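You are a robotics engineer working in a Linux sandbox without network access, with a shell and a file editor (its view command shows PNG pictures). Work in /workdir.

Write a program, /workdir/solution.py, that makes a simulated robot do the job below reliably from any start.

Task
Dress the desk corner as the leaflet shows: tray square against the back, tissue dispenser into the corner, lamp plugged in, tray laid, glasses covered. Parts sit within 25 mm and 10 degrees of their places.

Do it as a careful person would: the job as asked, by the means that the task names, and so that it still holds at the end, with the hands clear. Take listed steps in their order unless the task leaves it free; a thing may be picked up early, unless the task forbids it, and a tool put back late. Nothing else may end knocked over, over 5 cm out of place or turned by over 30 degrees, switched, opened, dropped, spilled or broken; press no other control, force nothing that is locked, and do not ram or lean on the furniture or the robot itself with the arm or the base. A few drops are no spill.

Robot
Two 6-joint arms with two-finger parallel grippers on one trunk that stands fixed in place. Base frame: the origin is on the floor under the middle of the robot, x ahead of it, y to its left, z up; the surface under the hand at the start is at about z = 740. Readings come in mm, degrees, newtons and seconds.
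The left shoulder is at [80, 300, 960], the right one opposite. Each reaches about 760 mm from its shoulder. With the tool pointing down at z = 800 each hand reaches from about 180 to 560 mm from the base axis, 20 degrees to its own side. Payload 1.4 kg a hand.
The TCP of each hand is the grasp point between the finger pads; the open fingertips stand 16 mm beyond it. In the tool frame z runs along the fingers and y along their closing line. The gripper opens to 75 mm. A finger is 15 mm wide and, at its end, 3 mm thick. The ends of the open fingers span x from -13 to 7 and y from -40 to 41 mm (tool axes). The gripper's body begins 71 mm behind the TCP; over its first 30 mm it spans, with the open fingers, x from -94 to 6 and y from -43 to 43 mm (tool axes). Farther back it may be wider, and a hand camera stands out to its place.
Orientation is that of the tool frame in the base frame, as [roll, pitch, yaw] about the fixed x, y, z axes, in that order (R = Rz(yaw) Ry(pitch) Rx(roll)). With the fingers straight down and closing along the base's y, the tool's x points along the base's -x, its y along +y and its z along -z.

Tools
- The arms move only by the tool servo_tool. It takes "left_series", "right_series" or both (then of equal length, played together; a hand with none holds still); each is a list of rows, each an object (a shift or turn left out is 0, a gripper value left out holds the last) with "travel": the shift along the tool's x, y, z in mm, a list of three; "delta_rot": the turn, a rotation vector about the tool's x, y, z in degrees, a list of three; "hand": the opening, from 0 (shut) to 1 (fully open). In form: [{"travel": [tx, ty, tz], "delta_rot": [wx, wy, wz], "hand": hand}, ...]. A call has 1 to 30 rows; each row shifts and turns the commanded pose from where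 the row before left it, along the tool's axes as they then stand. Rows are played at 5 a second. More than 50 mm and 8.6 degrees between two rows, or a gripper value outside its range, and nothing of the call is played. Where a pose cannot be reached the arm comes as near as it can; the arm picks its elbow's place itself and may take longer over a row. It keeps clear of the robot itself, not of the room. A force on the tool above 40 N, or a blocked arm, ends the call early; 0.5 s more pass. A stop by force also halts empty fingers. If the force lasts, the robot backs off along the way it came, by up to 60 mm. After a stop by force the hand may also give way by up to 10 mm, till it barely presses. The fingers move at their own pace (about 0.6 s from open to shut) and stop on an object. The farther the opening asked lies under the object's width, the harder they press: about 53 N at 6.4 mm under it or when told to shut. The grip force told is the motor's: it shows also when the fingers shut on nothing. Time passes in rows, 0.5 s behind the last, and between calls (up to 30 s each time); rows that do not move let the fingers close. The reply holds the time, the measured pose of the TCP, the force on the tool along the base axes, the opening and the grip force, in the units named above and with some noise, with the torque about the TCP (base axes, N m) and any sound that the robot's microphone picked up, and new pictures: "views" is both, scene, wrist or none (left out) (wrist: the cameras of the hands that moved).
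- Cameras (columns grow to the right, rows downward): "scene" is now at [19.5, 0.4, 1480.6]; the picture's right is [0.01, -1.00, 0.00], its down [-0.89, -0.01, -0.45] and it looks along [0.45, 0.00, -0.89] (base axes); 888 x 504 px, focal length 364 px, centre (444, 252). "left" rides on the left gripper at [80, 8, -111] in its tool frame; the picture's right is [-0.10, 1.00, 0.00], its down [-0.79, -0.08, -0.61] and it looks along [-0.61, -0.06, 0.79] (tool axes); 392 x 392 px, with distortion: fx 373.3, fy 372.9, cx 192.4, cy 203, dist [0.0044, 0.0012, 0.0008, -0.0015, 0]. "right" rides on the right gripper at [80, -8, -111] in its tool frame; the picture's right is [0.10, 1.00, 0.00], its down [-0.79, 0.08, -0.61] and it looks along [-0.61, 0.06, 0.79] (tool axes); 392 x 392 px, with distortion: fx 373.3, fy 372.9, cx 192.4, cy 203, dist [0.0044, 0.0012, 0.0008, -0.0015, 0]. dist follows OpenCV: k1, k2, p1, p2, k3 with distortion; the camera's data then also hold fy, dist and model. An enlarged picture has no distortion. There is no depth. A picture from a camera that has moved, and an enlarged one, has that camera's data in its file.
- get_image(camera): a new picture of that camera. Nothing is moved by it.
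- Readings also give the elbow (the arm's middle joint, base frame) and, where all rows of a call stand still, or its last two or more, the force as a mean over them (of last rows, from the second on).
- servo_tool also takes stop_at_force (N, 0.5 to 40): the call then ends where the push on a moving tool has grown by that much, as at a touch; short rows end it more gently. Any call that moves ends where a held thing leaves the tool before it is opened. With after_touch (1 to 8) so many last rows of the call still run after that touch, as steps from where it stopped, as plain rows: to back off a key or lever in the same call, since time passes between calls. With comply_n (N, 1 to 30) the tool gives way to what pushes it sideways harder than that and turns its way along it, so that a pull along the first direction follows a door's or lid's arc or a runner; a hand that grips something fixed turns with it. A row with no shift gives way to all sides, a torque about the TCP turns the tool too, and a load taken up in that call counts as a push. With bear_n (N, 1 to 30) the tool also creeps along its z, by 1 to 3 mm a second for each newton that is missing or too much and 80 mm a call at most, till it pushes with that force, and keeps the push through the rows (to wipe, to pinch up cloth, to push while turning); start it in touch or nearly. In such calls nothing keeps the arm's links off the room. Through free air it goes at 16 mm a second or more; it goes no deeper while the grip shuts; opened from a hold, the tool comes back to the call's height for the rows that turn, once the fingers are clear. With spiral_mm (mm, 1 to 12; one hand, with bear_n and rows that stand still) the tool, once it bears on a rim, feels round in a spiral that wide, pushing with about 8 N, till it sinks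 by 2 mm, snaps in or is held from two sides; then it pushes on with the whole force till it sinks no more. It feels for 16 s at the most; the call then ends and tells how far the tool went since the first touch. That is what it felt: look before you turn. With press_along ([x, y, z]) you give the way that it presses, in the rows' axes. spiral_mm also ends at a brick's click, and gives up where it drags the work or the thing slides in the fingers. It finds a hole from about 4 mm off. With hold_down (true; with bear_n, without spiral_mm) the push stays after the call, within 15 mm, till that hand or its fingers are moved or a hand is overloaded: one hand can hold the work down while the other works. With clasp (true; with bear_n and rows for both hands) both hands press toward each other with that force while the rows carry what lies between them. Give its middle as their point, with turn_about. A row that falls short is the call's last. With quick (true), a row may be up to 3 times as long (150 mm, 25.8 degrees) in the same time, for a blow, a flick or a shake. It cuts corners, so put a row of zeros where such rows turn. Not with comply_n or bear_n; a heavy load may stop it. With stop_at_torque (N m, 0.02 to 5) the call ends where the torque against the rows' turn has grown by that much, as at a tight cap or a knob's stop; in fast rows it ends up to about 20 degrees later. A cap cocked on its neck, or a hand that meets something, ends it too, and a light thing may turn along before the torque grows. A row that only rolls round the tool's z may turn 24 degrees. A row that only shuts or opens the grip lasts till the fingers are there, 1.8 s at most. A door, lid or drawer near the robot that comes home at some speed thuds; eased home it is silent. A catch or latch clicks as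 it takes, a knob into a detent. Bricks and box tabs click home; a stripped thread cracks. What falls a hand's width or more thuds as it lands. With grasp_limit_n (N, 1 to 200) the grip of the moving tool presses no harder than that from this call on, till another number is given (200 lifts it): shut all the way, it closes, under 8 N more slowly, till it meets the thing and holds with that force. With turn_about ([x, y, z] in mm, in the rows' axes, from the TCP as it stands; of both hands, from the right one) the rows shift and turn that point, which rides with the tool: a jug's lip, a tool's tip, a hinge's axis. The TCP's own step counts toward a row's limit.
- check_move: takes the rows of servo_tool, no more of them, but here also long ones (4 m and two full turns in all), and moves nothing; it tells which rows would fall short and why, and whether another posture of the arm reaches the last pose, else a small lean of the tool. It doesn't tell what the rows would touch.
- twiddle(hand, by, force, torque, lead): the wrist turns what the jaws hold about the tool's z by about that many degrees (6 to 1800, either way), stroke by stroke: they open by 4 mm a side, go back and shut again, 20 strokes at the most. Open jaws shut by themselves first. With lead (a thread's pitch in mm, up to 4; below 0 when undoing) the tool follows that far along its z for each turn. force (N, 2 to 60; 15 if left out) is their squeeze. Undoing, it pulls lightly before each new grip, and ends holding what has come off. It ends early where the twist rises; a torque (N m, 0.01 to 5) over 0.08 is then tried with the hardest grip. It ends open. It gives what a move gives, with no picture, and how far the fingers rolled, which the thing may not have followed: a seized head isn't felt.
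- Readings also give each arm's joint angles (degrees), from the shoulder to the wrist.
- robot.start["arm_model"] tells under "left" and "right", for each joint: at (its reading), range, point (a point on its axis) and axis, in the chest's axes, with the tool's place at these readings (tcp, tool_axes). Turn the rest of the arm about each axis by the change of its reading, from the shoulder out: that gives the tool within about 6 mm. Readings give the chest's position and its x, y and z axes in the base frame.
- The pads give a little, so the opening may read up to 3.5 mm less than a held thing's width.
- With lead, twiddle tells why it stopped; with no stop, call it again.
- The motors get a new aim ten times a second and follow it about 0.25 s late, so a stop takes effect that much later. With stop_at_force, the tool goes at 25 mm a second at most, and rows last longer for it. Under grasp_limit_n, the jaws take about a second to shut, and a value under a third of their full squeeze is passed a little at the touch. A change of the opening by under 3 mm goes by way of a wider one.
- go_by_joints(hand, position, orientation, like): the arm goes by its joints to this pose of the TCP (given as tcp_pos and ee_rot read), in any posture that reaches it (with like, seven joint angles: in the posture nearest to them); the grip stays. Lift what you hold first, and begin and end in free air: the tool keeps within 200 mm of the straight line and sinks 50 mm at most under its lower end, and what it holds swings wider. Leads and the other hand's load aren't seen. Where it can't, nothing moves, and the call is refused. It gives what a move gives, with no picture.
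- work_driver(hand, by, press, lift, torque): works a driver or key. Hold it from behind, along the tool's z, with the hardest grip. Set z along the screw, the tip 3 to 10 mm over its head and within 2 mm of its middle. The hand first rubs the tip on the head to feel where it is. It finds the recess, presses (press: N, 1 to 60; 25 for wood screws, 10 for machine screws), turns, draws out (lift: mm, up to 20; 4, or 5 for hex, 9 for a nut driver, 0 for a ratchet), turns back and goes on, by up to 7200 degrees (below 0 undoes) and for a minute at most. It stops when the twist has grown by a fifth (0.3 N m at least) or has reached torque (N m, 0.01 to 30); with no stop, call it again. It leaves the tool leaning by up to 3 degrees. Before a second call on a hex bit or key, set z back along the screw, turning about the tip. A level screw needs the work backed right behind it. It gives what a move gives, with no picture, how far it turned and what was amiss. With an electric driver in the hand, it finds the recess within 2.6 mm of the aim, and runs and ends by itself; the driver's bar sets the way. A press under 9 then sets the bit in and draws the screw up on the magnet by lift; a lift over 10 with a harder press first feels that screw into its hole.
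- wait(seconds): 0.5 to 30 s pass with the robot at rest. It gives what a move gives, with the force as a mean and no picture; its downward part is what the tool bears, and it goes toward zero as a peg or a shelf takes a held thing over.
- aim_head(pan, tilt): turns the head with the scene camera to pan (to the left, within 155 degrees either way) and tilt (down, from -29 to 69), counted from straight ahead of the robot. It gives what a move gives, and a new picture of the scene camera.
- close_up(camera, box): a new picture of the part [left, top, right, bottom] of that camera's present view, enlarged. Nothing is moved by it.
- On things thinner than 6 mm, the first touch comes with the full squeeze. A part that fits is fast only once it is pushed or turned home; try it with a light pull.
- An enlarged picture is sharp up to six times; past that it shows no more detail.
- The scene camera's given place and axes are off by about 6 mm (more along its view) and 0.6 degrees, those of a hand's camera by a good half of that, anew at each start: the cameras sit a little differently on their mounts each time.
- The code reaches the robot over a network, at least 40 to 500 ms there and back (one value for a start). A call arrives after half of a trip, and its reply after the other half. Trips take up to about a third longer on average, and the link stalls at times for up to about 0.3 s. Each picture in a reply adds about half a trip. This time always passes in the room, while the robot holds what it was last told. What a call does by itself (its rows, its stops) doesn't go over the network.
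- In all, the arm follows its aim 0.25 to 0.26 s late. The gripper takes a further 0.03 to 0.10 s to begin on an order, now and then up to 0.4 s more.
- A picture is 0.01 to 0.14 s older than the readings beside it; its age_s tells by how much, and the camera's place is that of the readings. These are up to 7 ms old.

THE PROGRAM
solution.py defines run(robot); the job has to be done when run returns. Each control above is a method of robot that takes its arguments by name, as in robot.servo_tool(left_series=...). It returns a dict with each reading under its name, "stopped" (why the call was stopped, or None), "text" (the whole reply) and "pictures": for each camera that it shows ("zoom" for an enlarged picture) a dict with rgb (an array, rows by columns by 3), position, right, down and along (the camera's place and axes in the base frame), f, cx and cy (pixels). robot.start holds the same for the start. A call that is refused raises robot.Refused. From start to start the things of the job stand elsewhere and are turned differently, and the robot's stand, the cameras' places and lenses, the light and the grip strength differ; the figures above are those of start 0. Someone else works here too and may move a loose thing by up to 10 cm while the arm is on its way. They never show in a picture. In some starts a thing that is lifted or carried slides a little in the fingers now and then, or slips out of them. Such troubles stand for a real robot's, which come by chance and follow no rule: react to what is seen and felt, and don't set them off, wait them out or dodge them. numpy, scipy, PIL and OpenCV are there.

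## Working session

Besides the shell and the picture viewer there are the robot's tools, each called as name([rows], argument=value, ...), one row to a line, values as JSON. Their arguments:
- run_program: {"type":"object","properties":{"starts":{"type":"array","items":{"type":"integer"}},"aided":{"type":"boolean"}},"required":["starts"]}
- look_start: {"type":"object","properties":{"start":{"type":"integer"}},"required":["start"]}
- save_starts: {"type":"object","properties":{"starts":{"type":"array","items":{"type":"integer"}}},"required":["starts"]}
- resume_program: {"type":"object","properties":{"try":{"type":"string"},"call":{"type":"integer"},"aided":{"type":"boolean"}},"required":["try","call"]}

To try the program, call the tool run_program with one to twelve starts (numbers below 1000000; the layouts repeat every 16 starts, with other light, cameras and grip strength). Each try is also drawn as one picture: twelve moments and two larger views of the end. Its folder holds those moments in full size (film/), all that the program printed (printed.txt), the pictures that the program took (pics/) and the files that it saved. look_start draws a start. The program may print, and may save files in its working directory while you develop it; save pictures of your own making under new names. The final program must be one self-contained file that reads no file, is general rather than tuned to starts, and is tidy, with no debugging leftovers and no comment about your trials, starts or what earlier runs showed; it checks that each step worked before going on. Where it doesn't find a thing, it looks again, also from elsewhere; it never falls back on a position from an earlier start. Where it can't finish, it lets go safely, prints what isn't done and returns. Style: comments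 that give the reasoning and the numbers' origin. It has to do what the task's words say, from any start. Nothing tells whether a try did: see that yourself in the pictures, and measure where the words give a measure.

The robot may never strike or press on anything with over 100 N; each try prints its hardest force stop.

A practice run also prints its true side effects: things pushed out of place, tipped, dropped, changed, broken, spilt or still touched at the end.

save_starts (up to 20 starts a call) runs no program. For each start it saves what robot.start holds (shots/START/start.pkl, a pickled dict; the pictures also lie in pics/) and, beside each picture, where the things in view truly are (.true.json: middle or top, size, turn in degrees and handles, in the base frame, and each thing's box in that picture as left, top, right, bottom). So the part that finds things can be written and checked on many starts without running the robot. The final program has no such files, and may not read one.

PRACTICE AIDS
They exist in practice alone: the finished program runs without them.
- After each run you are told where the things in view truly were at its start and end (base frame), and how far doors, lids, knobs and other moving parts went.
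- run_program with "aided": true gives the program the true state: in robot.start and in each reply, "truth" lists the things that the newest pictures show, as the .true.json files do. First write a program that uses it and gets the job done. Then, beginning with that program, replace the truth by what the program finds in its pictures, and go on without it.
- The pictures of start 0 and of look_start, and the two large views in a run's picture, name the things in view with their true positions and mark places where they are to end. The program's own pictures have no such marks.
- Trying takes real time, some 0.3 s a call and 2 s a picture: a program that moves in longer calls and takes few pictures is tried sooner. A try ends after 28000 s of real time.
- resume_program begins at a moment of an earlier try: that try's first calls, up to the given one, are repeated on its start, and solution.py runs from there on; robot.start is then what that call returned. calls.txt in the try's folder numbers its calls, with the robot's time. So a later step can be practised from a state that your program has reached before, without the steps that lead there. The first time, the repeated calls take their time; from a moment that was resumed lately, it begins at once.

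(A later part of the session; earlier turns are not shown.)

View /workdir/tmp/a.png

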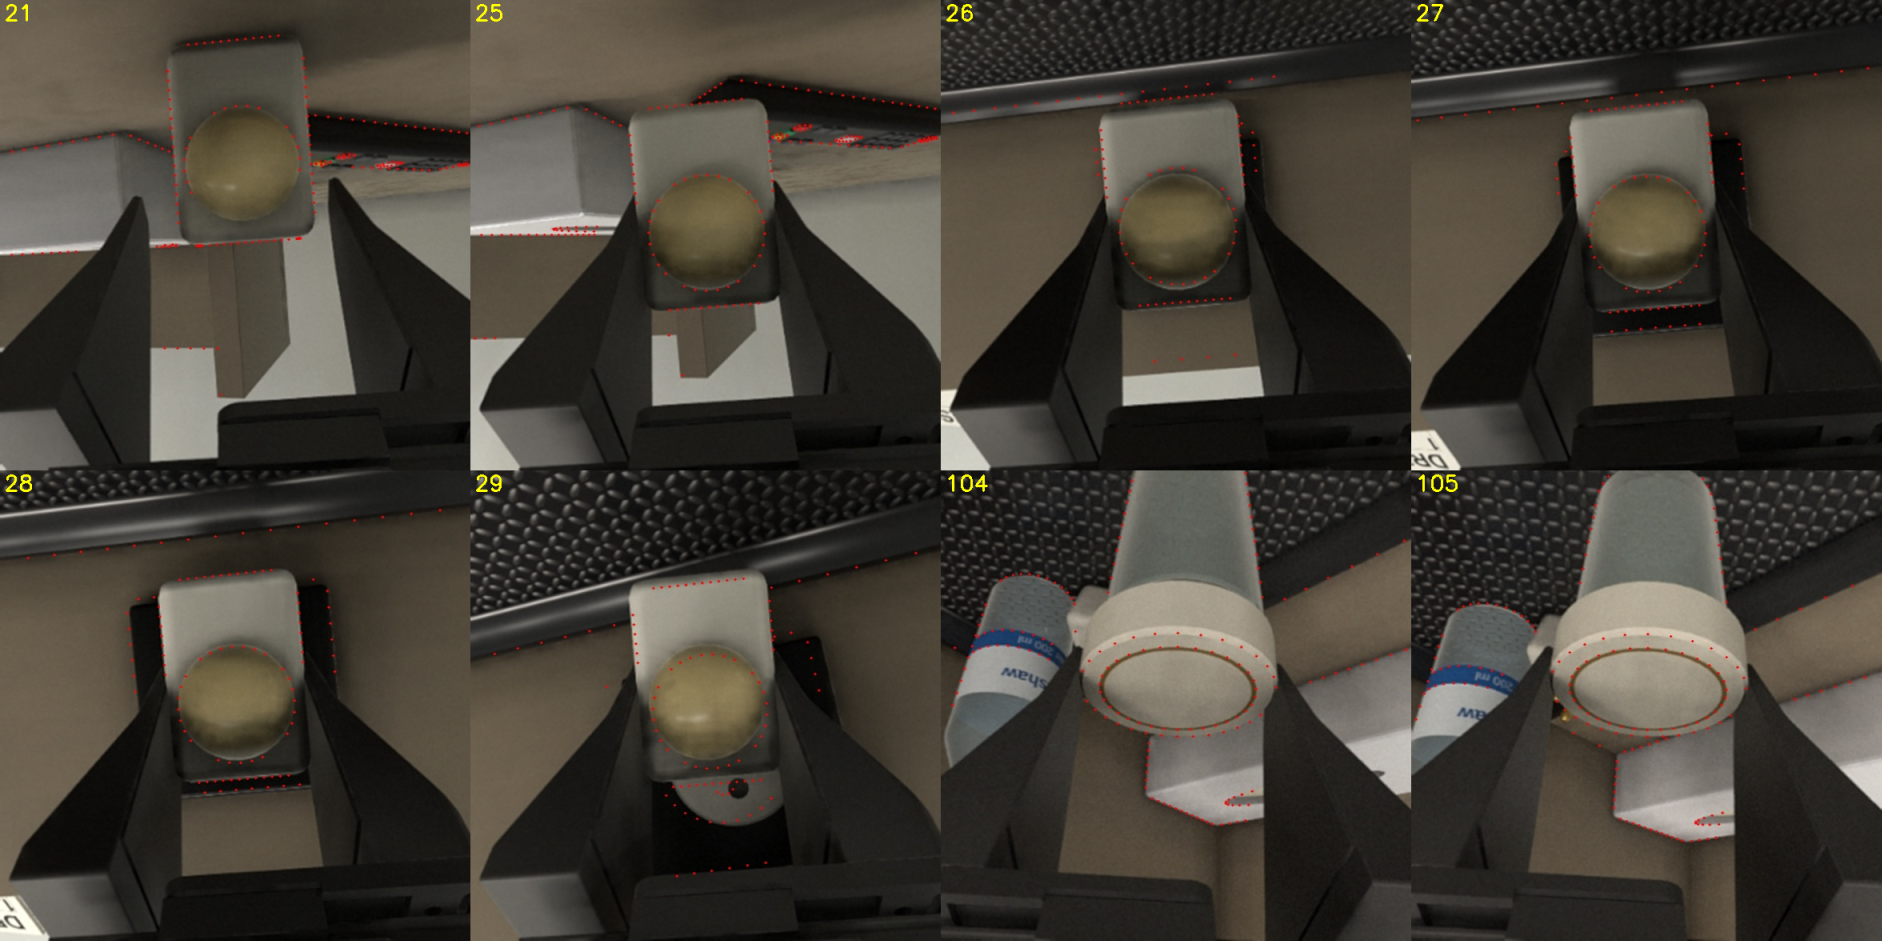

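```bash
cd /workdir; wc -l src/* tmp/dev.py; cat src/a_geometry.py src/b_vision.py
```

```text
  183 src/a_geometry.py
  282 src/b_vision.py
  230 src/c_things.py
  101 src/d_kinematics.py
  209 src/e_arm.py
  222 src/f_desk.py
  189 src/g_plan.py
  330 src/h_task.py
   78 tmp/dev.py
 1824 total
"""Dress the desk corner: tray, tissue dispenser, lamp, bottles, remote, tumblers, covers.

The scene camera finds every thing by its colours and fits its outline.  The hand cameras
measure how far each hand truly is from where it is read, and how a thing lies in the fingers.
Grasps and paths are planned against a model of the desk, and each step is checked by a new look.

Lengths are mm, angles radians, poses 4x4 matrices in the base frame.
"""
import math

import cv2
import numpy as np
from scipy.spatial import ConvexHull
from scipy.spatial.transform import Rotation

# ---------------------------------------------------------------------------
# Geometry
# ---------------------------------------------------------------------------
DEG = math.pi / 180
UP = np.array([0.0, 0.0, 1.0])
FAR = 40.0  # gaps wider than this count alike


class Trouble(Exception):
    """A step did not go as planned; the desk has to be looked at anew."""


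def turn(axis, angle):
    """Turn about axis 0, 1 or 2; an array of angles gives an array of poses."""
    c, s = np.cos(angle), np.sin(angle)
    i, j = (axis + 1) % 3, (axis + 2) % 3
    T = np.tile(np.eye(4), np.shape(angle) + (1, 1))
    T[..., i, i], T[..., i, j], T[..., j, i], T[..., j, j] = c, -s, s, c
    return T


def shift(x=0.0, y=0.0, z=0.0):
    p = np.stack(np.broadcast_arrays(x, y, z), -1)
    T = np.tile(np.eye(4), p.shape[:-1] + (1, 1))
    T[..., :3, 3] = p
    return T


def standing(x, y, z, yaw):
    return shift(x, y, z) @ turn(2, yaw)


def twist(v):
    """Pose from three shifts and a rotation vector."""
    v = np.array(v, float)
    T = shift(v[..., 0], v[..., 1], v[..., 2])
    T[..., :3, :3] = Rotation.from_rotvec(v[..., 3:].reshape(-1, 3)).as_matrix().reshape(v.shape[:-1] + (3, 3))
    return T


def twist_of(T):
    return np.concatenate([T[..., :3, 3], Rotation.from_matrix(T[..., :3, :3]).as_rotvec()], -1)


def inv(T):
    return np.linalg.inv(T)


def apply(T, points):
    """Points (n, 3) or one point, carried by one pose or by each of many."""
    points = np.asarray(points, float)
    origin = T[..., None, :3, 3] if points.ndim > 1 else T[..., :3, 3]
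    return points @ np.swapaxes(T[..., :3, :3], -1, -2) + origin


def between(A, B, count):
    """Poses along the straight way from A to B."""
    return A @ twist(np.linspace(0, 1, count)[:, None] * twist_of(inv(A) @ B))


def yaw_of(T):
    return np.arctan2(T[..., 1, 0], T[..., 0, 0])


def tilt_of(T):
    return math.acos(np.clip(T[2, 2], -1, 1))


def wrap(angle, period=2 * math.pi):
    return (angle + period / 2) % period - period / 2


def norm(v):
    return np.linalg.norm(v, axis=-1)


def unit(v):
    return v / np.maximum(norm(v), 1e-9)[..., None]


def grid(*axes):
    """All combinations of the values, one a row."""
    return np.stack(np.meshgrid(*axes, indexing="ij"), -1).reshape(-1, len(axes)).astype(float)


def hand_pose(x, y, z, heading, lean, cant=0.0):
    """Fingers down, then leaned so that they point along the heading, and canted to its left."""
    return standing(x, y, z, heading) @ turn(0, cant) @ turn(1, math.pi - lean)


def heading_of(T):
    return math.atan2(-T[0, 1], T[1, 1])


class Hull:
    """A convex body that blocks the sight, as the half spaces  normal . p <= offset."""

    def __init__(self, normals, offsets):
        self.normals, self.offsets = normals, offsets

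    @staticmethod
    def around(points):
        planes = np.unique(ConvexHull(points).equations.round(5), axis=0)
        return Hull(planes[:, :3], -planes[:, 3])

    def at(self, T):
        normals = self.normals @ T[:3, :3].T
        return Hull(normals, self.offsets + normals @ T[:3, 3])

    def hides(self, eye, points, grow=0.0):
        """Whether the sight lines from the eye to the points pass through the body."""
        room = (self.offsets + grow - self.normals @ eye)[:, None]
        rate = self.normals @ (points - eye).T
        t = room / np.where(np.abs(rate) < 1e-9, 1e-9, rate)
        return np.where(rate < 0, t, 0).max(0) < np.where(rate >= 0, t, 1).min(0, initial=1)


class Solid:
    """A prism over a rectangle with rounded corners; a full radius makes it a cylinder."""

    def __init__(self, hx, hy, z0, z1, radius=0.0, T=np.eye(4)):
        self.shape, self.T, self.back = (hx, hy, z0, z1, radius), T, inv(T)
        corners = apply(T, grid((-hx, hx), (-hy, hy), (z0, z1)))
        self.low, self.high = corners.min(0), corners.max(0)
        a = np.arange(12) * 30 * DEG if radius > 5 else np.arange(4) * 90 * DEG
        c, s = np.cos(a), np.sin(a)
        sides = np.abs(c) * (hx - radius) + np.abs(s) * (hy - radius) + radius
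        self.hull = Hull(np.vstack([np.c_[c, s, 0 * a], UP, -UP]), np.r_[sides, z1, -z0]).at(T)

    def at(self, T):
        return Solid(*self.shape, T @ self.T)

    def distance(self, points):
        """Distance of points from the surface; negative inside."""
        def beyond(a, b):
            return np.hypot(np.maximum(a, 0), np.maximum(b, 0)) + np.minimum(np.maximum(a, b), 0)

        hx, hy, z0, z1, radius = self.shape
        x, y, z = np.moveaxis(apply(self.back, points), -1, 0)
        aside = beyond(np.abs(x) - hx + radius, np.abs(y) - hy + radius) - radius
        return beyond(aside, np.maximum(z0 - z, z - z1))

    def skin(self):
        """Points round its sides, close enough that no board or rim fits between them."""
        hx, hy, z0, z1, radius = self.shape
        rim = rounded(hx, hy, radius, 0, ANY, 18)[:, :3]
        return apply(self.T, np.vstack([rim + z * UP for z in np.linspace(z0, z1, int((z1 - z0) / 50) + 2)]))


def box(x0, x1, y0, y1, z0, z1, radius=0.0):
    return Solid((x1 - x0) / 2, (y1 - y0) / 2, z0, z1, radius, shift((x0 + x1) / 2, (y0 + y1) / 2))


def cylinder(radius, z0, z1):
    return Solid(radius, radius, z0, z1, radius)


def gaps(solids, centres, radii):
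    """For each set of balls (centres: set, ball, xyz) the least gap to any of the solids."""
    flat = centres.reshape(-1, 3)
    reach = FAR + np.max(radii)
    best = np.full(len(flat), reach)
    low, high = flat.min(0, initial=np.inf) - reach, flat.max(0, initial=-np.inf) + reach
    for solid in solids:
        if (solid.low < high).all() and (solid.high > low).all():
            near = np.flatnonzero(((flat > solid.low - reach) & (flat < solid.high + reach)).all(1))
            best[near] = np.minimum(best[near], solid.distance(flat[near]))
    return np.minimum((best.reshape(centres.shape[:2]) - radii).min(1), FAR)


# ---------------------------------------------------------------------------
# Pictures
# ---------------------------------------------------------------------------
# Colours are log ratios to the desk's wood, which takes out the light and the colour cast: ranges
# of brightness, warmth (red over blue) and greenness, set about midway between the materials.
BLACK, PALE, YELLOW, BLUE, GLASS, RED, WOOD = range(7)
COLOUR_RANGES = np.array([[(-9, -0.42), (-0.45, -0.12), (-0.2, 0.2)],
                          [(0.22, 9), (-0.40, -0.02), (-0.1, 0.1)],
                          [(0.0, 9), (0.05, 0.45), (0.02, 0.3)],
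                          [(-9, 9), (-9, -0.60), (-0.3, 0.3)],
                          [(-0.35, 0.35), (-0.40, -0.12), (-0.04, 0.12)],
                          [(-9, 9), (0.25, 9), (-9, -0.12)],
                          [(-0.6, 0.3), (-0.10, 0.10), (-0.06, 0.06)]], np.float32)
COLOUR_SOFTNESS = np.array([0.1, 0.04, 0.025], np.float32)

# What is expected across an edge, going from outside to inside: weights on
# (brightness, warmth) whose sum has to rise there.  ANY takes every step; MILKY is glass, which
# is cooler than the wood and brighter than the tray.
ANY, BRIGHT, DARK, COOL, WARM, MILKY = range(6)
STEP_OF = np.array([[0, 0], [1, 0], [-1, 0], [0, -1], [0, 1], [0.5, -1]], np.float32)


class View:
    """A picture as a pinhole camera at pose T (x right, y down, z ahead)."""

    def __init__(self, picture):
        rgb = np.ascontiguousarray(picture["rgb"])
        # The given centre counts from the picture's edge, not from the first pixel's middle.
        self.f, self.centre = picture["f"], np.array([picture["cx"], picture["cy"]]) - 0.5
        if "dist" in picture:
            K = np.array([[self.f, 0, self.centre[0]], [0, self.f, self.centre[1]], [0, 0, 1]])
            lens = K.copy()
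            lens[1, 1] = picture.get("fy", self.f)
            maps = cv2.initUndistortRectifyMap(lens, np.asarray(picture["dist"], float), None, K,
                                               rgb.shape[1::-1], cv2.CV_32FC1)
            rgb = cv2.remap(rgb, *maps, cv2.INTER_LINEAR, borderMode=cv2.BORDER_REPLICATE)
        self.rgb, self.size = rgb, np.array(rgb.shape[1::-1])
        self.T = shift(*picture["position"])
        axes = np.array([picture[k] for k in ("right", "down", "along")]).T
        self.T[:3, :3] = Rotation.from_matrix(axes).as_matrix()
        self.screens = []  # hulls in the camera's own frame, such as the fingers
        # The offset of 25 grey levels keeps the grain of dark parts from counting as colour.
        smooth = cv2.GaussianBlur(rgb.astype(np.float32), (0, 0), 0.8) + 25
        mix = np.array([[1 / 3, 1 / 3, 1 / 3], [1, 0, -1], [-0.5, 1, -0.5]], np.float32)
        self.shade = cv2.GaussianBlur(cv2.transform(np.log(smooth), mix), (0, 0), 0.7)
        grey = cv2.transform(smooth, mix[:1])
        # Edges are sought in the root of the brightness, where the grain is about even.
        self.relief = np.dstack([2 * np.sqrt(grey / np.median(grey[::4, ::4])), 2 * self.shade[..., 1]])
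        self.wood, self.colour_maps = None, {}

    @property
    def eye(self):
        return self.T[:3, 3]

    def local(self, points):
        return (np.asarray(points, float) - self.eye) @ self.T[:3, :3]

    def project(self, points):
        p = self.local(points)
        return self.centre + self.f * p[..., :2] / np.maximum(p[..., 2:], 1.0)

    def sees(self, points, hulls=()):
        """Which points are in the picture and not behind a hull."""
        (u, v), (width, height) = self.project(points).T, self.size
        seen = (u > 2) & (u < width - 3) & (v > 2) & (v < height - 3) & (self.local(points)[:, 2] > 30)
        for hull in list(hulls) + [screen.at(self.T) for screen in self.screens]:
            seen[seen] = ~hull.hides(self.eye, points[seen])
        return seen

    def colour(self, colour):
        """For each pixel, from -1 to 1, whether it has that colour."""
        if colour not in self.colour_maps:
            inside = [np.minimum(shade - low, high - shade) / soft for shade, (low, high), soft in
                      zip(cv2.split(self.shade), COLOUR_RANGES[colour] + self.wood[:, None], COLOUR_SOFTNESS)]
            self.colour_maps[colour] = np.clip(np.minimum.reduce(inside), -1, 1)
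        return self.colour_maps[colour]


def sample(image, pixels, border=cv2.BORDER_REPLICATE):
    flat = np.asarray(pixels, np.float32).reshape(-1, 2)
    rows = np.resize(flat, (len(flat) // 4096 + 1, min(len(flat) + 1, 4096), 2))  # remap limits each side
    values = cv2.remap(image, rows, None, cv2.INTER_LINEAR, borderMode=border)
    return values.reshape((-1,) + image.shape[2:])[:len(flat)].reshape(pixels.shape[:-1] + image.shape[2:])


def spots(points, colour, weight):
    """Colour samples (place, colour, weight); a negative weight stands for 'not this colour'."""
    points = np.atleast_2d(points)[:, :3]
    return np.c_[points, np.full(len(points), colour), np.full(len(points), weight / len(points))]


def colour_scores(view, samples, poses):
    """For each pose, the weighted sum of how well the samples' colours match."""
    rows = (inv(view.T) @ poses)[:, :3].transpose(1, 0, 2).astype(np.float32, order="C")
    score = np.zeros(len(poses))
    for colour in np.unique(samples[:, 3]).astype(int):
        group = samples[samples[:, 3] == colour].astype(np.float32)
        x, y, z = rows @ np.c_[group[:, :3], np.ones(len(group), np.float32)].T
        scale = view.f / np.maximum(z, 1)
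        pixels = np.stack([x * scale + float(view.centre[0]), y * scale + float(view.centre[1])], -1)
        score += sample(view.colour(colour), pixels, cv2.BORDER_CONSTANT) @ group[:, 4]
    return score


# ---------------------------------------------------------------------------
# Outlines, and fitting them to a picture
# ---------------------------------------------------------------------------
def edges(points, along, inward, kind):
    """Edge samples, one row each: place, direction, the way to the inside, expected step."""
    return np.hstack([points, np.broadcast_to(along, points.shape), np.broadcast_to(inward, points.shape),
                      np.full((len(points), 1), kind)])


def placed(T, E):
    R = T[:3, :3].T
    return np.hstack([apply(T, E[:, :3]), E[:, 3:6] @ R, E[:, 6:9] @ R, E[:, 9:]])


def line(a, b, inward, kind, count):
    a, b = np.asarray(a, float), np.asarray(b, float)
    t = (np.arange(count)[:, None] + 0.5) / count
    return edges(a + t * (b - a), unit(b - a), inward, kind)


def ring(r, z, kind, count=32, start=0.0, span=2 * math.pi, ry=None):
    a = start + (np.arange(count) + 0.5) * span / count
    c, s, zero, ry = np.cos(a), np.sin(a), np.zeros(count), r if ry is None else ry
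    return edges(np.c_[r * c, ry * s, zero + z], unit(np.c_[-r * s, ry * c, zero]), -np.c_[c, s, zero], kind)


def rounded(hx, hy, radius, z, kind, spacing):
    """A level rectangle with rounded corners."""
    parts = []
    for k in range(4):
        a, b = (hx, hy) if k % 2 == 0 else (hy, hx)
        side = line((a, radius - b, z), (a, b - radius, z), (-1, 0, 0), kind, math.ceil(2 * (b - radius) / spacing))
        bend = ring(radius, z, kind, int(1.6 * radius / spacing) + 1, 0, math.pi / 2)[:None if radius else 0]
        parts.append(placed(turn(2, k * math.pi / 2), np.vstack([side, placed(shift(a - radius, b - radius), bend)])))
    return np.vstack(parts)


def flanks(r0, z0, r1, z1, eye, kind, count):
    """The two outline edges of an upright cone as the eye sees them."""
    slope = (r1 - r0) / (z1 - z0)
    half = math.acos(np.clip((r0 + slope * (eye[2] - z0)) / max(norm(eye[:2]), 1), -1, 1))
    parts = []
    for a in (math.atan2(eye[1], eye[0]) + half, math.atan2(eye[1], eye[0]) - half):
        c, s = math.cos(a), math.sin(a)
        parts.append(line((r0 * c, r0 * s, z0), (r1 * c, r1 * s, z1), (-c, -s, 0), kind, count))
    return np.vstack(parts)


def arc(r, z, eye, kind, near=True, count=12, span=140 * DEG):
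    """The part of a level circle on the eye's side, or on the far side."""
    return ring(r, z, kind, count, math.atan2(eye[1], eye[0]) - span / 2 + (0 if near else math.pi), span)


def block(low, high, radius, eye, kind, spacing):
    """The outline of a box with rounded edges as the eye sees it."""
    low, high = np.asarray(low, float), np.asarray(high, float)
    parts = [np.zeros((0, 10))]
    for axis, si, sj in grid(range(3), (-1, 1), (-1, 1)).astype(int):
        i, j = (axis + 1) % 3, (axis + 2) % 3
        core, out = np.zeros(3), np.zeros(3)
        core[i] = high[i] - radius if si > 0 else low[i] + radius
        core[j] = high[j] - radius if sj > 0 else low[j] + radius
        di, dj = si * (eye[i] - core[i]) - radius, sj * (eye[j] - core[j]) - radius
        if (di > 0) != (dj > 0):  # one of the two faces is turned to the eye, the other away
            out[i], out[j] = si * abs(dj), sj * abs(di)
            a, b = core + radius * unit(out), core + radius * unit(out)
            a[axis], b[axis] = low[axis] + radius + 1, high[axis] - radius - 1
            parts.append(line(a, b, -unit(out), kind, int((high[axis] - low[axis]) / spacing) + 2))
    return np.vstack(parts)


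def in_picture(view, E):
    """Pixels of edge samples, and their normals there, pointing inward."""
    pixels = view.project(E[:, :3])
    along = unit(view.project(E[:, :3] + E[:, 3:6]) - pixels)
    normal = np.c_[-along[:, 1], along[:, 0]]
    side = ((view.project(E[:, :3] + E[:, 6:9]) - pixels) * normal).sum(1)
    return pixels, normal * np.where(side < 0, -1, 1)[:, None]


def strength(steps, kinds):
    """How strongly steps in (brightness, warmth) speak for edges of these kinds."""
    size = norm(steps)
    return np.where(kinds == ANY, size, np.clip(2 * (steps * STEP_OF[kinds]).sum(-1), 0, size))


def seek_edges(view, pixels, normal, kinds, reach):
    """Offset along each normal of the best step within reach (pixels), and its clarity from 0 to 1."""
    t = np.arange(-math.ceil(reach) - 2, math.ceil(reach) + 3)
    along = np.c_[normal[:, 1], -normal[:, 0]]
    across = pixels[:, None] + t[:, None] * normal[:, None]
    profile = np.mean([sample(view.relief, across + k * along[:, None]) for k in (-3, -1.5, 0, 1.5, 3)], axis=0)
    power = strength(profile[:, 2:] - profile[:, :-2], kinds[:, None])
    before, here, after, t = power[:, :-2], power[:, 1:-1], power[:, 2:], t[2:-2]
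    # Among clear steps the nearest should win rather than the hardest, hence the root.
    merit = np.where((here >= before) & (here > after), np.sqrt(here), 0) * np.exp(-0.7 * (t / reach) ** 2)
    n, k = np.arange(len(pixels)), merit.argmax(1)
    before, here, after = before[n, k], here[n, k], after[n, k]
    offset = t[k] + np.clip(0.5 * (before - after) / np.minimum(before - 2 * here + after, -1e-6), -0.5, 0.5)
    return offset, np.where(merit[n, k] > 0, np.clip((here - 0.02) / 0.06, 0, 1), 0)  # grain alone gives 0.02


class Guess:
    """An uncertain pose: base @ twist(root @ u), where u is expected to be about 1 in size.

    For a body, outline(eye) gives its edges and hulls are what may hide them.  A fit leaves u,
    its covariance, the number of edge samples in sight and the share of them that agreed.
    """

    def __init__(self, base, root, outline=None, hulls=()):
        self.base, self.root = base, np.diag(root) if np.ndim(root) == 1 else root
        self.outline, self.hulls = outline, hulls
        self.u, self.covariance, self.seen, self.share = np.zeros(6), np.eye(6), 0, 0.0

    @property
    def T(self):
        return self.base @ twist(self.root @ self.u)

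    def edges_in(self, view):
        T = self.T
        E = placed(T, self.outline(apply(inv(T), view.eye)))
        return E[view.sees(E[:, :3], self.hulls)]

    def rates(self, points, gradients):
        """How a measure with these gradients at these points changes with u."""
        T = self.T
        along = gradients @ T[:3, :3]
        return np.c_[along, np.cross(apply(inv(T), points), along)] @ self.root


def fit_outlines(view, carrier, mount, bodies, reaches):
    """Adjust the camera's carrier and the bodies till the outlines lie on the picture's edges.

    reaches are the search ranges of the rounds, in pixels.  Returns the samples that agreed.
    """
    guesses = [carrier] + bodies
    for reach in reaches:
        view.T = carrier.T @ mount
        parts = [body.edges_in(view) for body in bodies]
        owner = np.repeat(np.arange(len(bodies)), [len(part) for part in parts])
        E = np.vstack(parts)
        pixels, normal = in_picture(view, E)
        miss, clarity = seek_edges(view, pixels, normal, E[:, 9].astype(int), reach)
        p = view.local(E[:, :3])
        gradients = (np.c_[normal, -(normal * p[:, :2]).sum(1) / p[:, 2]] * view.f / p[:, 2:]) @ view.T[:3, :3].T
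        J = np.hstack([-carrier.rates(E[:, :3], gradients)]
                      + [body.rates(E[:, :3], gradients) * (owner == k)[:, None] for k, body in enumerate(bodies)])
        u = np.concatenate([guess.u for guess in guesses])
        step = np.zeros(len(u))
        for scale in np.maximum(reach * np.array([1, 0.6, 0.4, 0.3]), 0.8):  # ever stricter with stray edges
            weight = clarity / (1 + ((miss - J @ step) / scale) ** 2) ** 2 / max(1.0, reach / 3) ** 2
            covariance = inv(J.T @ (J * weight[:, None]) + np.eye(len(u)))
            step = covariance @ (J.T @ (weight * miss) - u)
        agreed = clarity * (np.abs(miss - J @ step) < 1.5)
        for k, guess in enumerate(guesses):
            own, mine = slice(6 * k, 6 * k + 6), agreed[owner == k - 1] if k else agreed
            guess.u, guess.covariance = u[own] + step[own], covariance[own, own]
            guess.seen, guess.share = len(mine), mine.sum() / max(len(mine), 1)
    view.T = carrier.T @ mount
    return agreed.sum()


def rough_aims(view, E, span, count):
    """The best few turns of the camera, within span about each axis, that bring edges near E."""
    start, found = view.T, []
    offsets = grid(*[np.arange(-view.f * span, view.f * span, 3.0)] * 2)
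    for roll in np.arange(-span, span + 1e-6, 1.5 * DEG):
        view.T = start @ turn(2, roll)
        pixels, normal = in_picture(view, E)
        trial = pixels + offsets[:, None]
        steps = sample(view.relief, trial + 2.5 * normal) - sample(view.relief, trial - 2.5 * normal)
        score = np.minimum(strength(steps, E[:, 9].astype(int)), 0.3).mean(1)
        du, dv = offsets[score.argmax()] / view.f
        found.append((score.max(), view.T @ twist([0, 0, 0, dv, -du, 0])))
    view.T = start
    return [T for _, T in sorted(found, key=lambda item: -item[0])[:count]]
```

```bash
cd /workdir; cat src/c_things.py
```

```text
# ---------------------------------------------------------------------------
# The things.  Sizes were measured in calibrated close-ups; each frame stands on the thing's foot.
# ---------------------------------------------------------------------------
DESK_Z = 740.0
DESK_AREA = (-370, 350, -660, 778)  # x and y ranges of the desk top, from the foot of the socket
ROBOT_BODY = box(-300, 162, -430, 430, 600, 860)
OPEN = 75.0
PINCH = np.array([1.0, 0, 8])  # the middle of the fingers' ends, in the tool frame
LEANS = (-24, -12, 0, 12, 24, 36, 46)  # beyond this the hand camera comes down to the fingertips' height


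def disc(r, z):
    return np.vstack([ring(r, z, ANY, 8), ring(r / 2, z, ANY, 4)])


class Grasp:
    """A way to hold a thing: the tool's pose in the thing's frame, and what the fingers do."""

    def __init__(self, point, heading, lean, size, opening, penalty=0.0, final=True, cant=0):
        T = hand_pose(*point, heading * DEG, lean * DEG, cant * DEG) @ shift(*-PINCH)
        tips = apply(T, [(x, y, z) for x, z in ((6.5, 15.5), (-12, 8)) for y in (-opening / 2, opening / 2)])
        self.T = shift(0, 0, max(2.5 - tips[:, 2].min(), 0)) @ T  # the fingertips stay off the desk
        self.size, self.opening = size, opening  # the opening that it holds at, and that it comes with
        self.penalty, self.final = penalty + (lean / 60) ** 2, final  # final: fit for the last move


class Thing:
    """Something on the desk: how it looks, its bulk, and where it is believed to be."""

    period = 2 * math.pi  # the turn after which it looks the same; 0 if it is round
    step, yaws = 4, [0]  # the spacing of the places that a search tries, and the turns
    variants = (0,)  # turns that the colours can hardly tell apart
    anchor = (0, 0, 0), PALE  # a telling point on it and that point's colour, to narrow the search
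    allowance = 25  # mm that it may be off its place
    squeeze, lifted = 30, True  # the grip's force in newtons, and whether it is carried
    # How far it may shift and turn in a grip: ahead, along the closing line, up; then about these.
    play = (3, 0.5, 3, 0.5 * DEG, 4 * DEG, 0.7 * DEG)

    def __init__(self):
        self.T, self.doubt, self.homes = None, 0.0, []  # homes: the poses in which it may belong
        self.skin = np.vstack([solid.skin() for solid in self.solids])

    def solids_at(self, T):
        return [solid.at(T) for solid in self.solids]

    def hulls(self):
        return [solid.hull.at(self.T) for solid in self.solids]

    def guess(self, T, doubt, hulls):
        """It stands flat, so only its place and, unless it is round, its turn are in doubt."""
        reach = norm(self.skin[:, :2]).max()
        return Guess(T, [doubt, doubt, 0.2, 0, 0, doubt / reach if self.period else 0], self.outline, hulls)


class Corner(Thing):
    """The back board and the side board; the origin is on the desk under the socket."""

    name, anchor = "desk corner", ((-8, 0, 83), PALE)
    variants = (0, -4 * DEG, 4 * DEG, -8 * DEG, 8 * DEG)
    FACE = shift(-8, 0, 83) @ turn(1, -90 * DEG)  # on the socket's face, z out of it
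    solids = [box(0, 20, -210, 410, 0, 165.4), box(-140, 20, 390, 410, 0, 165.4), box(-8, 0, -41.5, 41.5, 41.5, 124.5)]
    samples = np.vstack([spots(apply(FACE, ring(20, 0, ANY, 12)[:, :3]), PALE, 1),
                         spots(apply(FACE, ring(34, 0, ANY, 12)[:, :3]), BLACK, 1),
                         spots(grid([0], (-60, 60), (60, 83, 106)), WOOD, 1)])

    def outline(self, eye):
        h = 165.4
        holes = [placed(shift(12), ring(3.7, 0, DARK, 10))] + [placed(shift(-8, y), ring(2.9, 0, DARK, 10))
                                                               for y in (-9.5, 9.5)]
        E = np.vstack([line((0, -210, h), (0, 390, h), (1, 0, 0), BRIGHT, 40),
                       line((0, -210, 0), (0, 390, 0), (0, 0, 1), DARK, 20),
                       line((0, -210, 0), (0, -210, h), (0, 1, 0), DARK, 14),
                       line((-140, 390, h), (0, 390, h), (0, 1, 0), BRIGHT, 12),
                       line((-140, 390, 0), (0, 390, 0), (0, 1, 0), DARK, 6),
                       placed(self.FACE, np.vstack([ring(25.6, 0, BRIGHT)] + holes)),
                       block((-8, -41.5, 41.5), (0, 41.5, 124.5), 1, eye, DARK, 8)])
        hidden = [solid.hull.hides(eye, E[:, :3], -2) for solid in self.solids]
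        return E[~np.any(hidden, axis=0)]


class Leaflet(Thing):
    """An A3 sheet that leans back on a stand."""

    name, anchor = "leaflet", ((-96, -150, 20), PALE)
    step, yaws = 7, np.arange(-30, 31, 2) * DEG  # it faces the reader
    FACE = shift(-24, 0, 138) @ turn(1, -58.6 * DEG)
    solids = [Solid(160, 210, -8, 0, T=FACE), box(-20, 97, -210, 210, 0, 135)]
    samples = np.vstack([spots(apply(FACE, rounded(140, 202, 0, 0, ANY, 40)[:, :3]), PALE, 1),
                         spots(apply(FACE, rounded(162, 224, 0, 0, ANY, 40)[:, :3]), PALE, -0.3)])

    def outline(self, eye):
        return placed(self.FACE, rounded(148.5, 210, 0, 0, BRIGHT, 15))


class Tray(Thing):
    name, period, anchor = "tray", math.pi, ((0, 0, 3), BLACK)
    step, yaws = 8, np.arange(0, 180, 4) * DEG
    FLOOR = 4.0
    bulk = Solid(133.5, 164, 0, 18, 24)
    solids = ([box(x - 7, x + 7, -156, 156, 0, 18, 6) for x in (-126.5, 126.5)]
              + [box(-126, 126, y - 7, y + 7, 0, 18, 6) for y in (-157, 157)])
    # Too large to lift by one rim, it is slid by it.  From a rim's middle it slews least.
    squeeze, lifted, play = 200, False, (3, 1, 0.3, 0, 0, 3 * DEG)
    grasps = [Grasp(apply(turn(2, side * 90 * DEG), ((127, 157.5)[side % 2], along, 12)), side * 90 + heading, lean,
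                    11.5, 36, (along / 90) ** 2)
              for side in range(4) for along in (0, -45, 45, -90, 90) for heading in (-90, 90) for lean in LEANS[:-1]]
    samples = np.vstack([spots(rounded(124, 155, 20, 15, ANY, 45), BLACK, 1),
                         spots(rounded(146, 177, 30, 17, ANY, 45), BLACK, -1)])

    def hulls(self):
        return [Solid(125, 156, 0, 1, 24).hull.at(self.T)] + super().hulls()

    def outline(self, eye):
        E = rounded(130, 160.5, 20.5, 14.5, DARK, 12)  # the middle of its round lip
        out = unit(np.cross(E[:, 3:6], eye - E[:, :3]))
        E[:, :3] -= 3.5 * out * np.sign((out * E[:, 6:9]).sum(1))[:, None]
        return E


class Dispenser(Thing):
    name, period, anchor = "tissue dispenser", math.pi, ((0, 0, 58), PALE)
    step, yaws = 6, np.arange(0, 180, 5) * DEG
    solids = [Solid(114, 54, 0, 58, 3)]
    # Too wide for the jaws, it is held by spreading the fingertips in its slot, above the tissues.
    squeeze, play = 200, (3, 1, 2, 1 * DEG, 3 * DEG, 2 * DEG)
    grasps = [Grasp((0, 0, 57.5), heading, lean, 25.6, 0) for heading in (0, 180) for lean in LEANS[:-1]]
    samples = np.vstack([spots(rounded(106, 46, 0, 58, ANY, 25), PALE, 1),
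                         spots(rounded(126, 66, 0, 58, ANY, 25), PALE, -0.6)])

    def outline(self, eye):
        return np.vstack([block((-114, -54, 0), (114, 54, 58), 3.6, eye, BRIGHT, 10), ring(65.5, 58, DARK, ry=18.3)])


class Lamp(Thing):
    """Upright, the pins along x."""

    name, anchor = "lamp", ((0, 0, 62), PALE)
    step, yaws = 3, np.arange(0, 360, 15) * DEG
    variants = (0, -15 * DEG, 15 * DEG)
    solids = [Solid(14, 21, 0, 62, 4), box(-27, -14, -15, 15, 23, 55, 6), box(14, 30, -12, 12, 20, 46)]
    # Held in line with its pins, so that plugging doesn't twist it in the fingers.
    squeeze = 200
    grasps = ([Grasp((0, 0, 42), heading, lean, 42, 62, final=False) for heading in (0, 180) for lean in LEANS[:-1]]
              + [Grasp((0, 0, 32), 0, lean, 42, 62) for lean in (46, 52)])
    samples = np.vstack([spots(grid((-8, 0, 8), (-15, 0, 15), [62]), PALE, 1),
                         spots(grid([-20], (-6, 0, 6), (36, 44)), YELLOW, 1),
                         spots(grid([24], (-14, 0, 14), [62]), PALE, -0.4),
                         spots(ring(52, 31, ANY, 10), PALE, -0.4)])

    def outline(self, eye):
        # The dome is half an ellipsoid: a ball's outline, squeezed.
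        middle, half = np.array([-14, 0, 39]), np.array([13, 17, 17])
        toward = unit((eye - middle) / half)
        ball = ring(1, 1 / norm((eye - middle) / half), ANY, 32)
        side = unit(np.cross(toward, (1, 0, 0.01)))
        axes = np.array([side, np.cross(toward, side), toward]) * half
        dome = edges(middle + ball[:, :3] @ axes, unit(ball[:, 3:6] @ axes), unit(ball[:, 6:9] @ axes), ANY)
        parts = [dome[dome[:, 0] < -14.5]]
        for y, z, r in ((0, 43, 3.1), (-9.5, 23, 2.4), (9.5, 23, 2.4)):
            out = unit(np.cross((1, 0, 0), eye - (22, y, z)))
            parts += [line((17, y, z) + k * r * out, (28, y, z) + k * r * out, -k * out, ANY, 3) for k in (-1, 1)]
        E = np.vstack(parts + [block((-14, -21, 0), (14, 21, 62), 5, eye, BRIGHT, 4)])
        return E[~np.any([solid.hull.hides(eye, E[:, :3], -3) for solid in self.solids[:2]], axis=0)]


class Bottle(Thing):
    name, period, anchor = "bottle", 0, ((0, 0, 130), BLUE)
    solids = [cylinder(25, 0, 102), cylinder(19, 102, 113), cylinder(14, 113, 137)]
    grasps = ([Grasp((0, 0, 82), 0, lean, 49, OPEN) for lean in LEANS + (56,)]
              + [Grasp((0, 0, 128), 0, lean, 27.6, 55, 1.5) for lean in LEANS + (56,)])
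    # Samples of round things have x toward the eye.
    samples = np.vstack([spots(disc(10, 137), BLUE, 1), spots(ring(28, 132, ANY, 8), BLUE, -0.5),
                         spots(ring(24.7, 62, ANY, 5, -0.8, 1.6), PALE, 0.3),
                         spots(ring(24.7, 45, ANY, 5, -0.8, 1.6), BLUE, 0.3)])

    def outline(self, eye):
        return np.vstack([arc(13.8, 137, eye, COOL, False), arc(13.8, 122, eye, COOL), arc(22.5, 0, eye, MILKY),
                          flanks(13.8, 123, 13.8, 136, eye, COOL, 3), flanks(24.7, 10, 24.7, 80, eye, MILKY, 10),
                          arc(24.7, 49.6, eye, BRIGHT), arc(24.7, 40.2, eye, COOL)])


class Remote(Thing):
    """Keys up, x toward the red power key."""

    name, anchor = "remote", ((77.2, 12, 19), RED)
    step, yaws = 2.5, np.arange(0, 360, 4) * DEG
    solids = [Solid(88, 21, 0, 19, 4)]
    # Narrow openings and grips near an end get it away from a board; a canted hand reaches farther.
    grasps = [Grasp((x, 0, 0), heading, lean, 42, opening, (x / 45) ** 2 + (opening < 60) + abs(cant) / 3, cant=cant)
              for x in (0, -30, 30, -60, 60) for heading in (0, 180) for lean in LEANS
              for opening, cant in ((62, 0), (52, 0), (54, -10), (54, 10))]
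    # Its keys still tell it where it lies black on the black tray.
    samples = np.vstack([spots(grid((-80, -60, -50, 0, 14, 27), (-13, 13), [18]), BLACK, 1),
                         spots(rounded(104, 40, 0, 10, ANY, 30), BLACK, -0.4), spots((14.4, 0, 19), BLACK, -0.5),
                         spots((77.2, 12, 19), RED, 0.5), spots((-36.7, 13.8, 19), RED, 0.3)])

    def outline(self, eye):
        keys = [placed(shift(x, y), rounded(hx, hy, 0, 19, kind, 4)) for x, y, hx, hy, kind in
                ((14.4, 0, 6.2, 5.8, BRIGHT), (77.2, 12, 4.3, 4.8, WARM), (-36.7, 13.8, 3.8, 3.8, WARM),
                 (-36.7, -4.4, 3.8, 3.8, WARM))]
        return np.vstack([block((-88, -21, 0), (88, 21, 18), 5, eye, DARK, 10)] + keys)


class Tumbler(Thing):
    name, period, anchor = "tumbler", 0, ((0, 0, 41), GLASS)
    solids = [cylinder(27, 41, 82), cylinder(25.2, 0, 41)]
    squeeze = 15
    grasps = [Grasp((0, 0, 58), 0, lean, 52, OPEN) for lean in LEANS + (56,)]
    samples = np.vstack([spots(np.vstack([disc(18, z) for z in (2, 41, 80)]), GLASS, 1),
                         spots(grid([0], (-36, 36), (0, 27, 54, 82)), GLASS, -0.6),
                         spots(ring(33, 0, ANY, 4, -1, 2), GLASS, -0.3),
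                         spots(ring(36, 82, ANY, 4, math.pi - 1, 2), GLASS, -0.3)])

    def outline(self, eye):
        return np.vstack([arc(26.9, 82, eye, MILKY, False, 16), arc(23.4, 0, eye, MILKY, True, 16),
                          flanks(23.4, 0, 26.9, 82, eye, MILKY, 12)])


class Cover(Thing):
    name, period, anchor = "cover", 0, ((0, 0, 17), PALE)
    solids = [cylinder(30.5, 0, 17)]
    SEAT = 66.5  # its foot's height over that of the glass that it covers
    squeeze, allowance = 5, 10  # it is only paper
    grasps = [Grasp((0, 0, 0), 0, lean, 60, OPEN) for lean in LEANS]
    samples = np.vstack([spots(disc(26.5, 17), PALE, 1), spots(ring(42, 10, ANY, 12), PALE, -1)])

    def outline(self, eye):
        return np.vstack([ring(23.8, 17, DARK), ring(29.5, 17, BRIGHT)])
```

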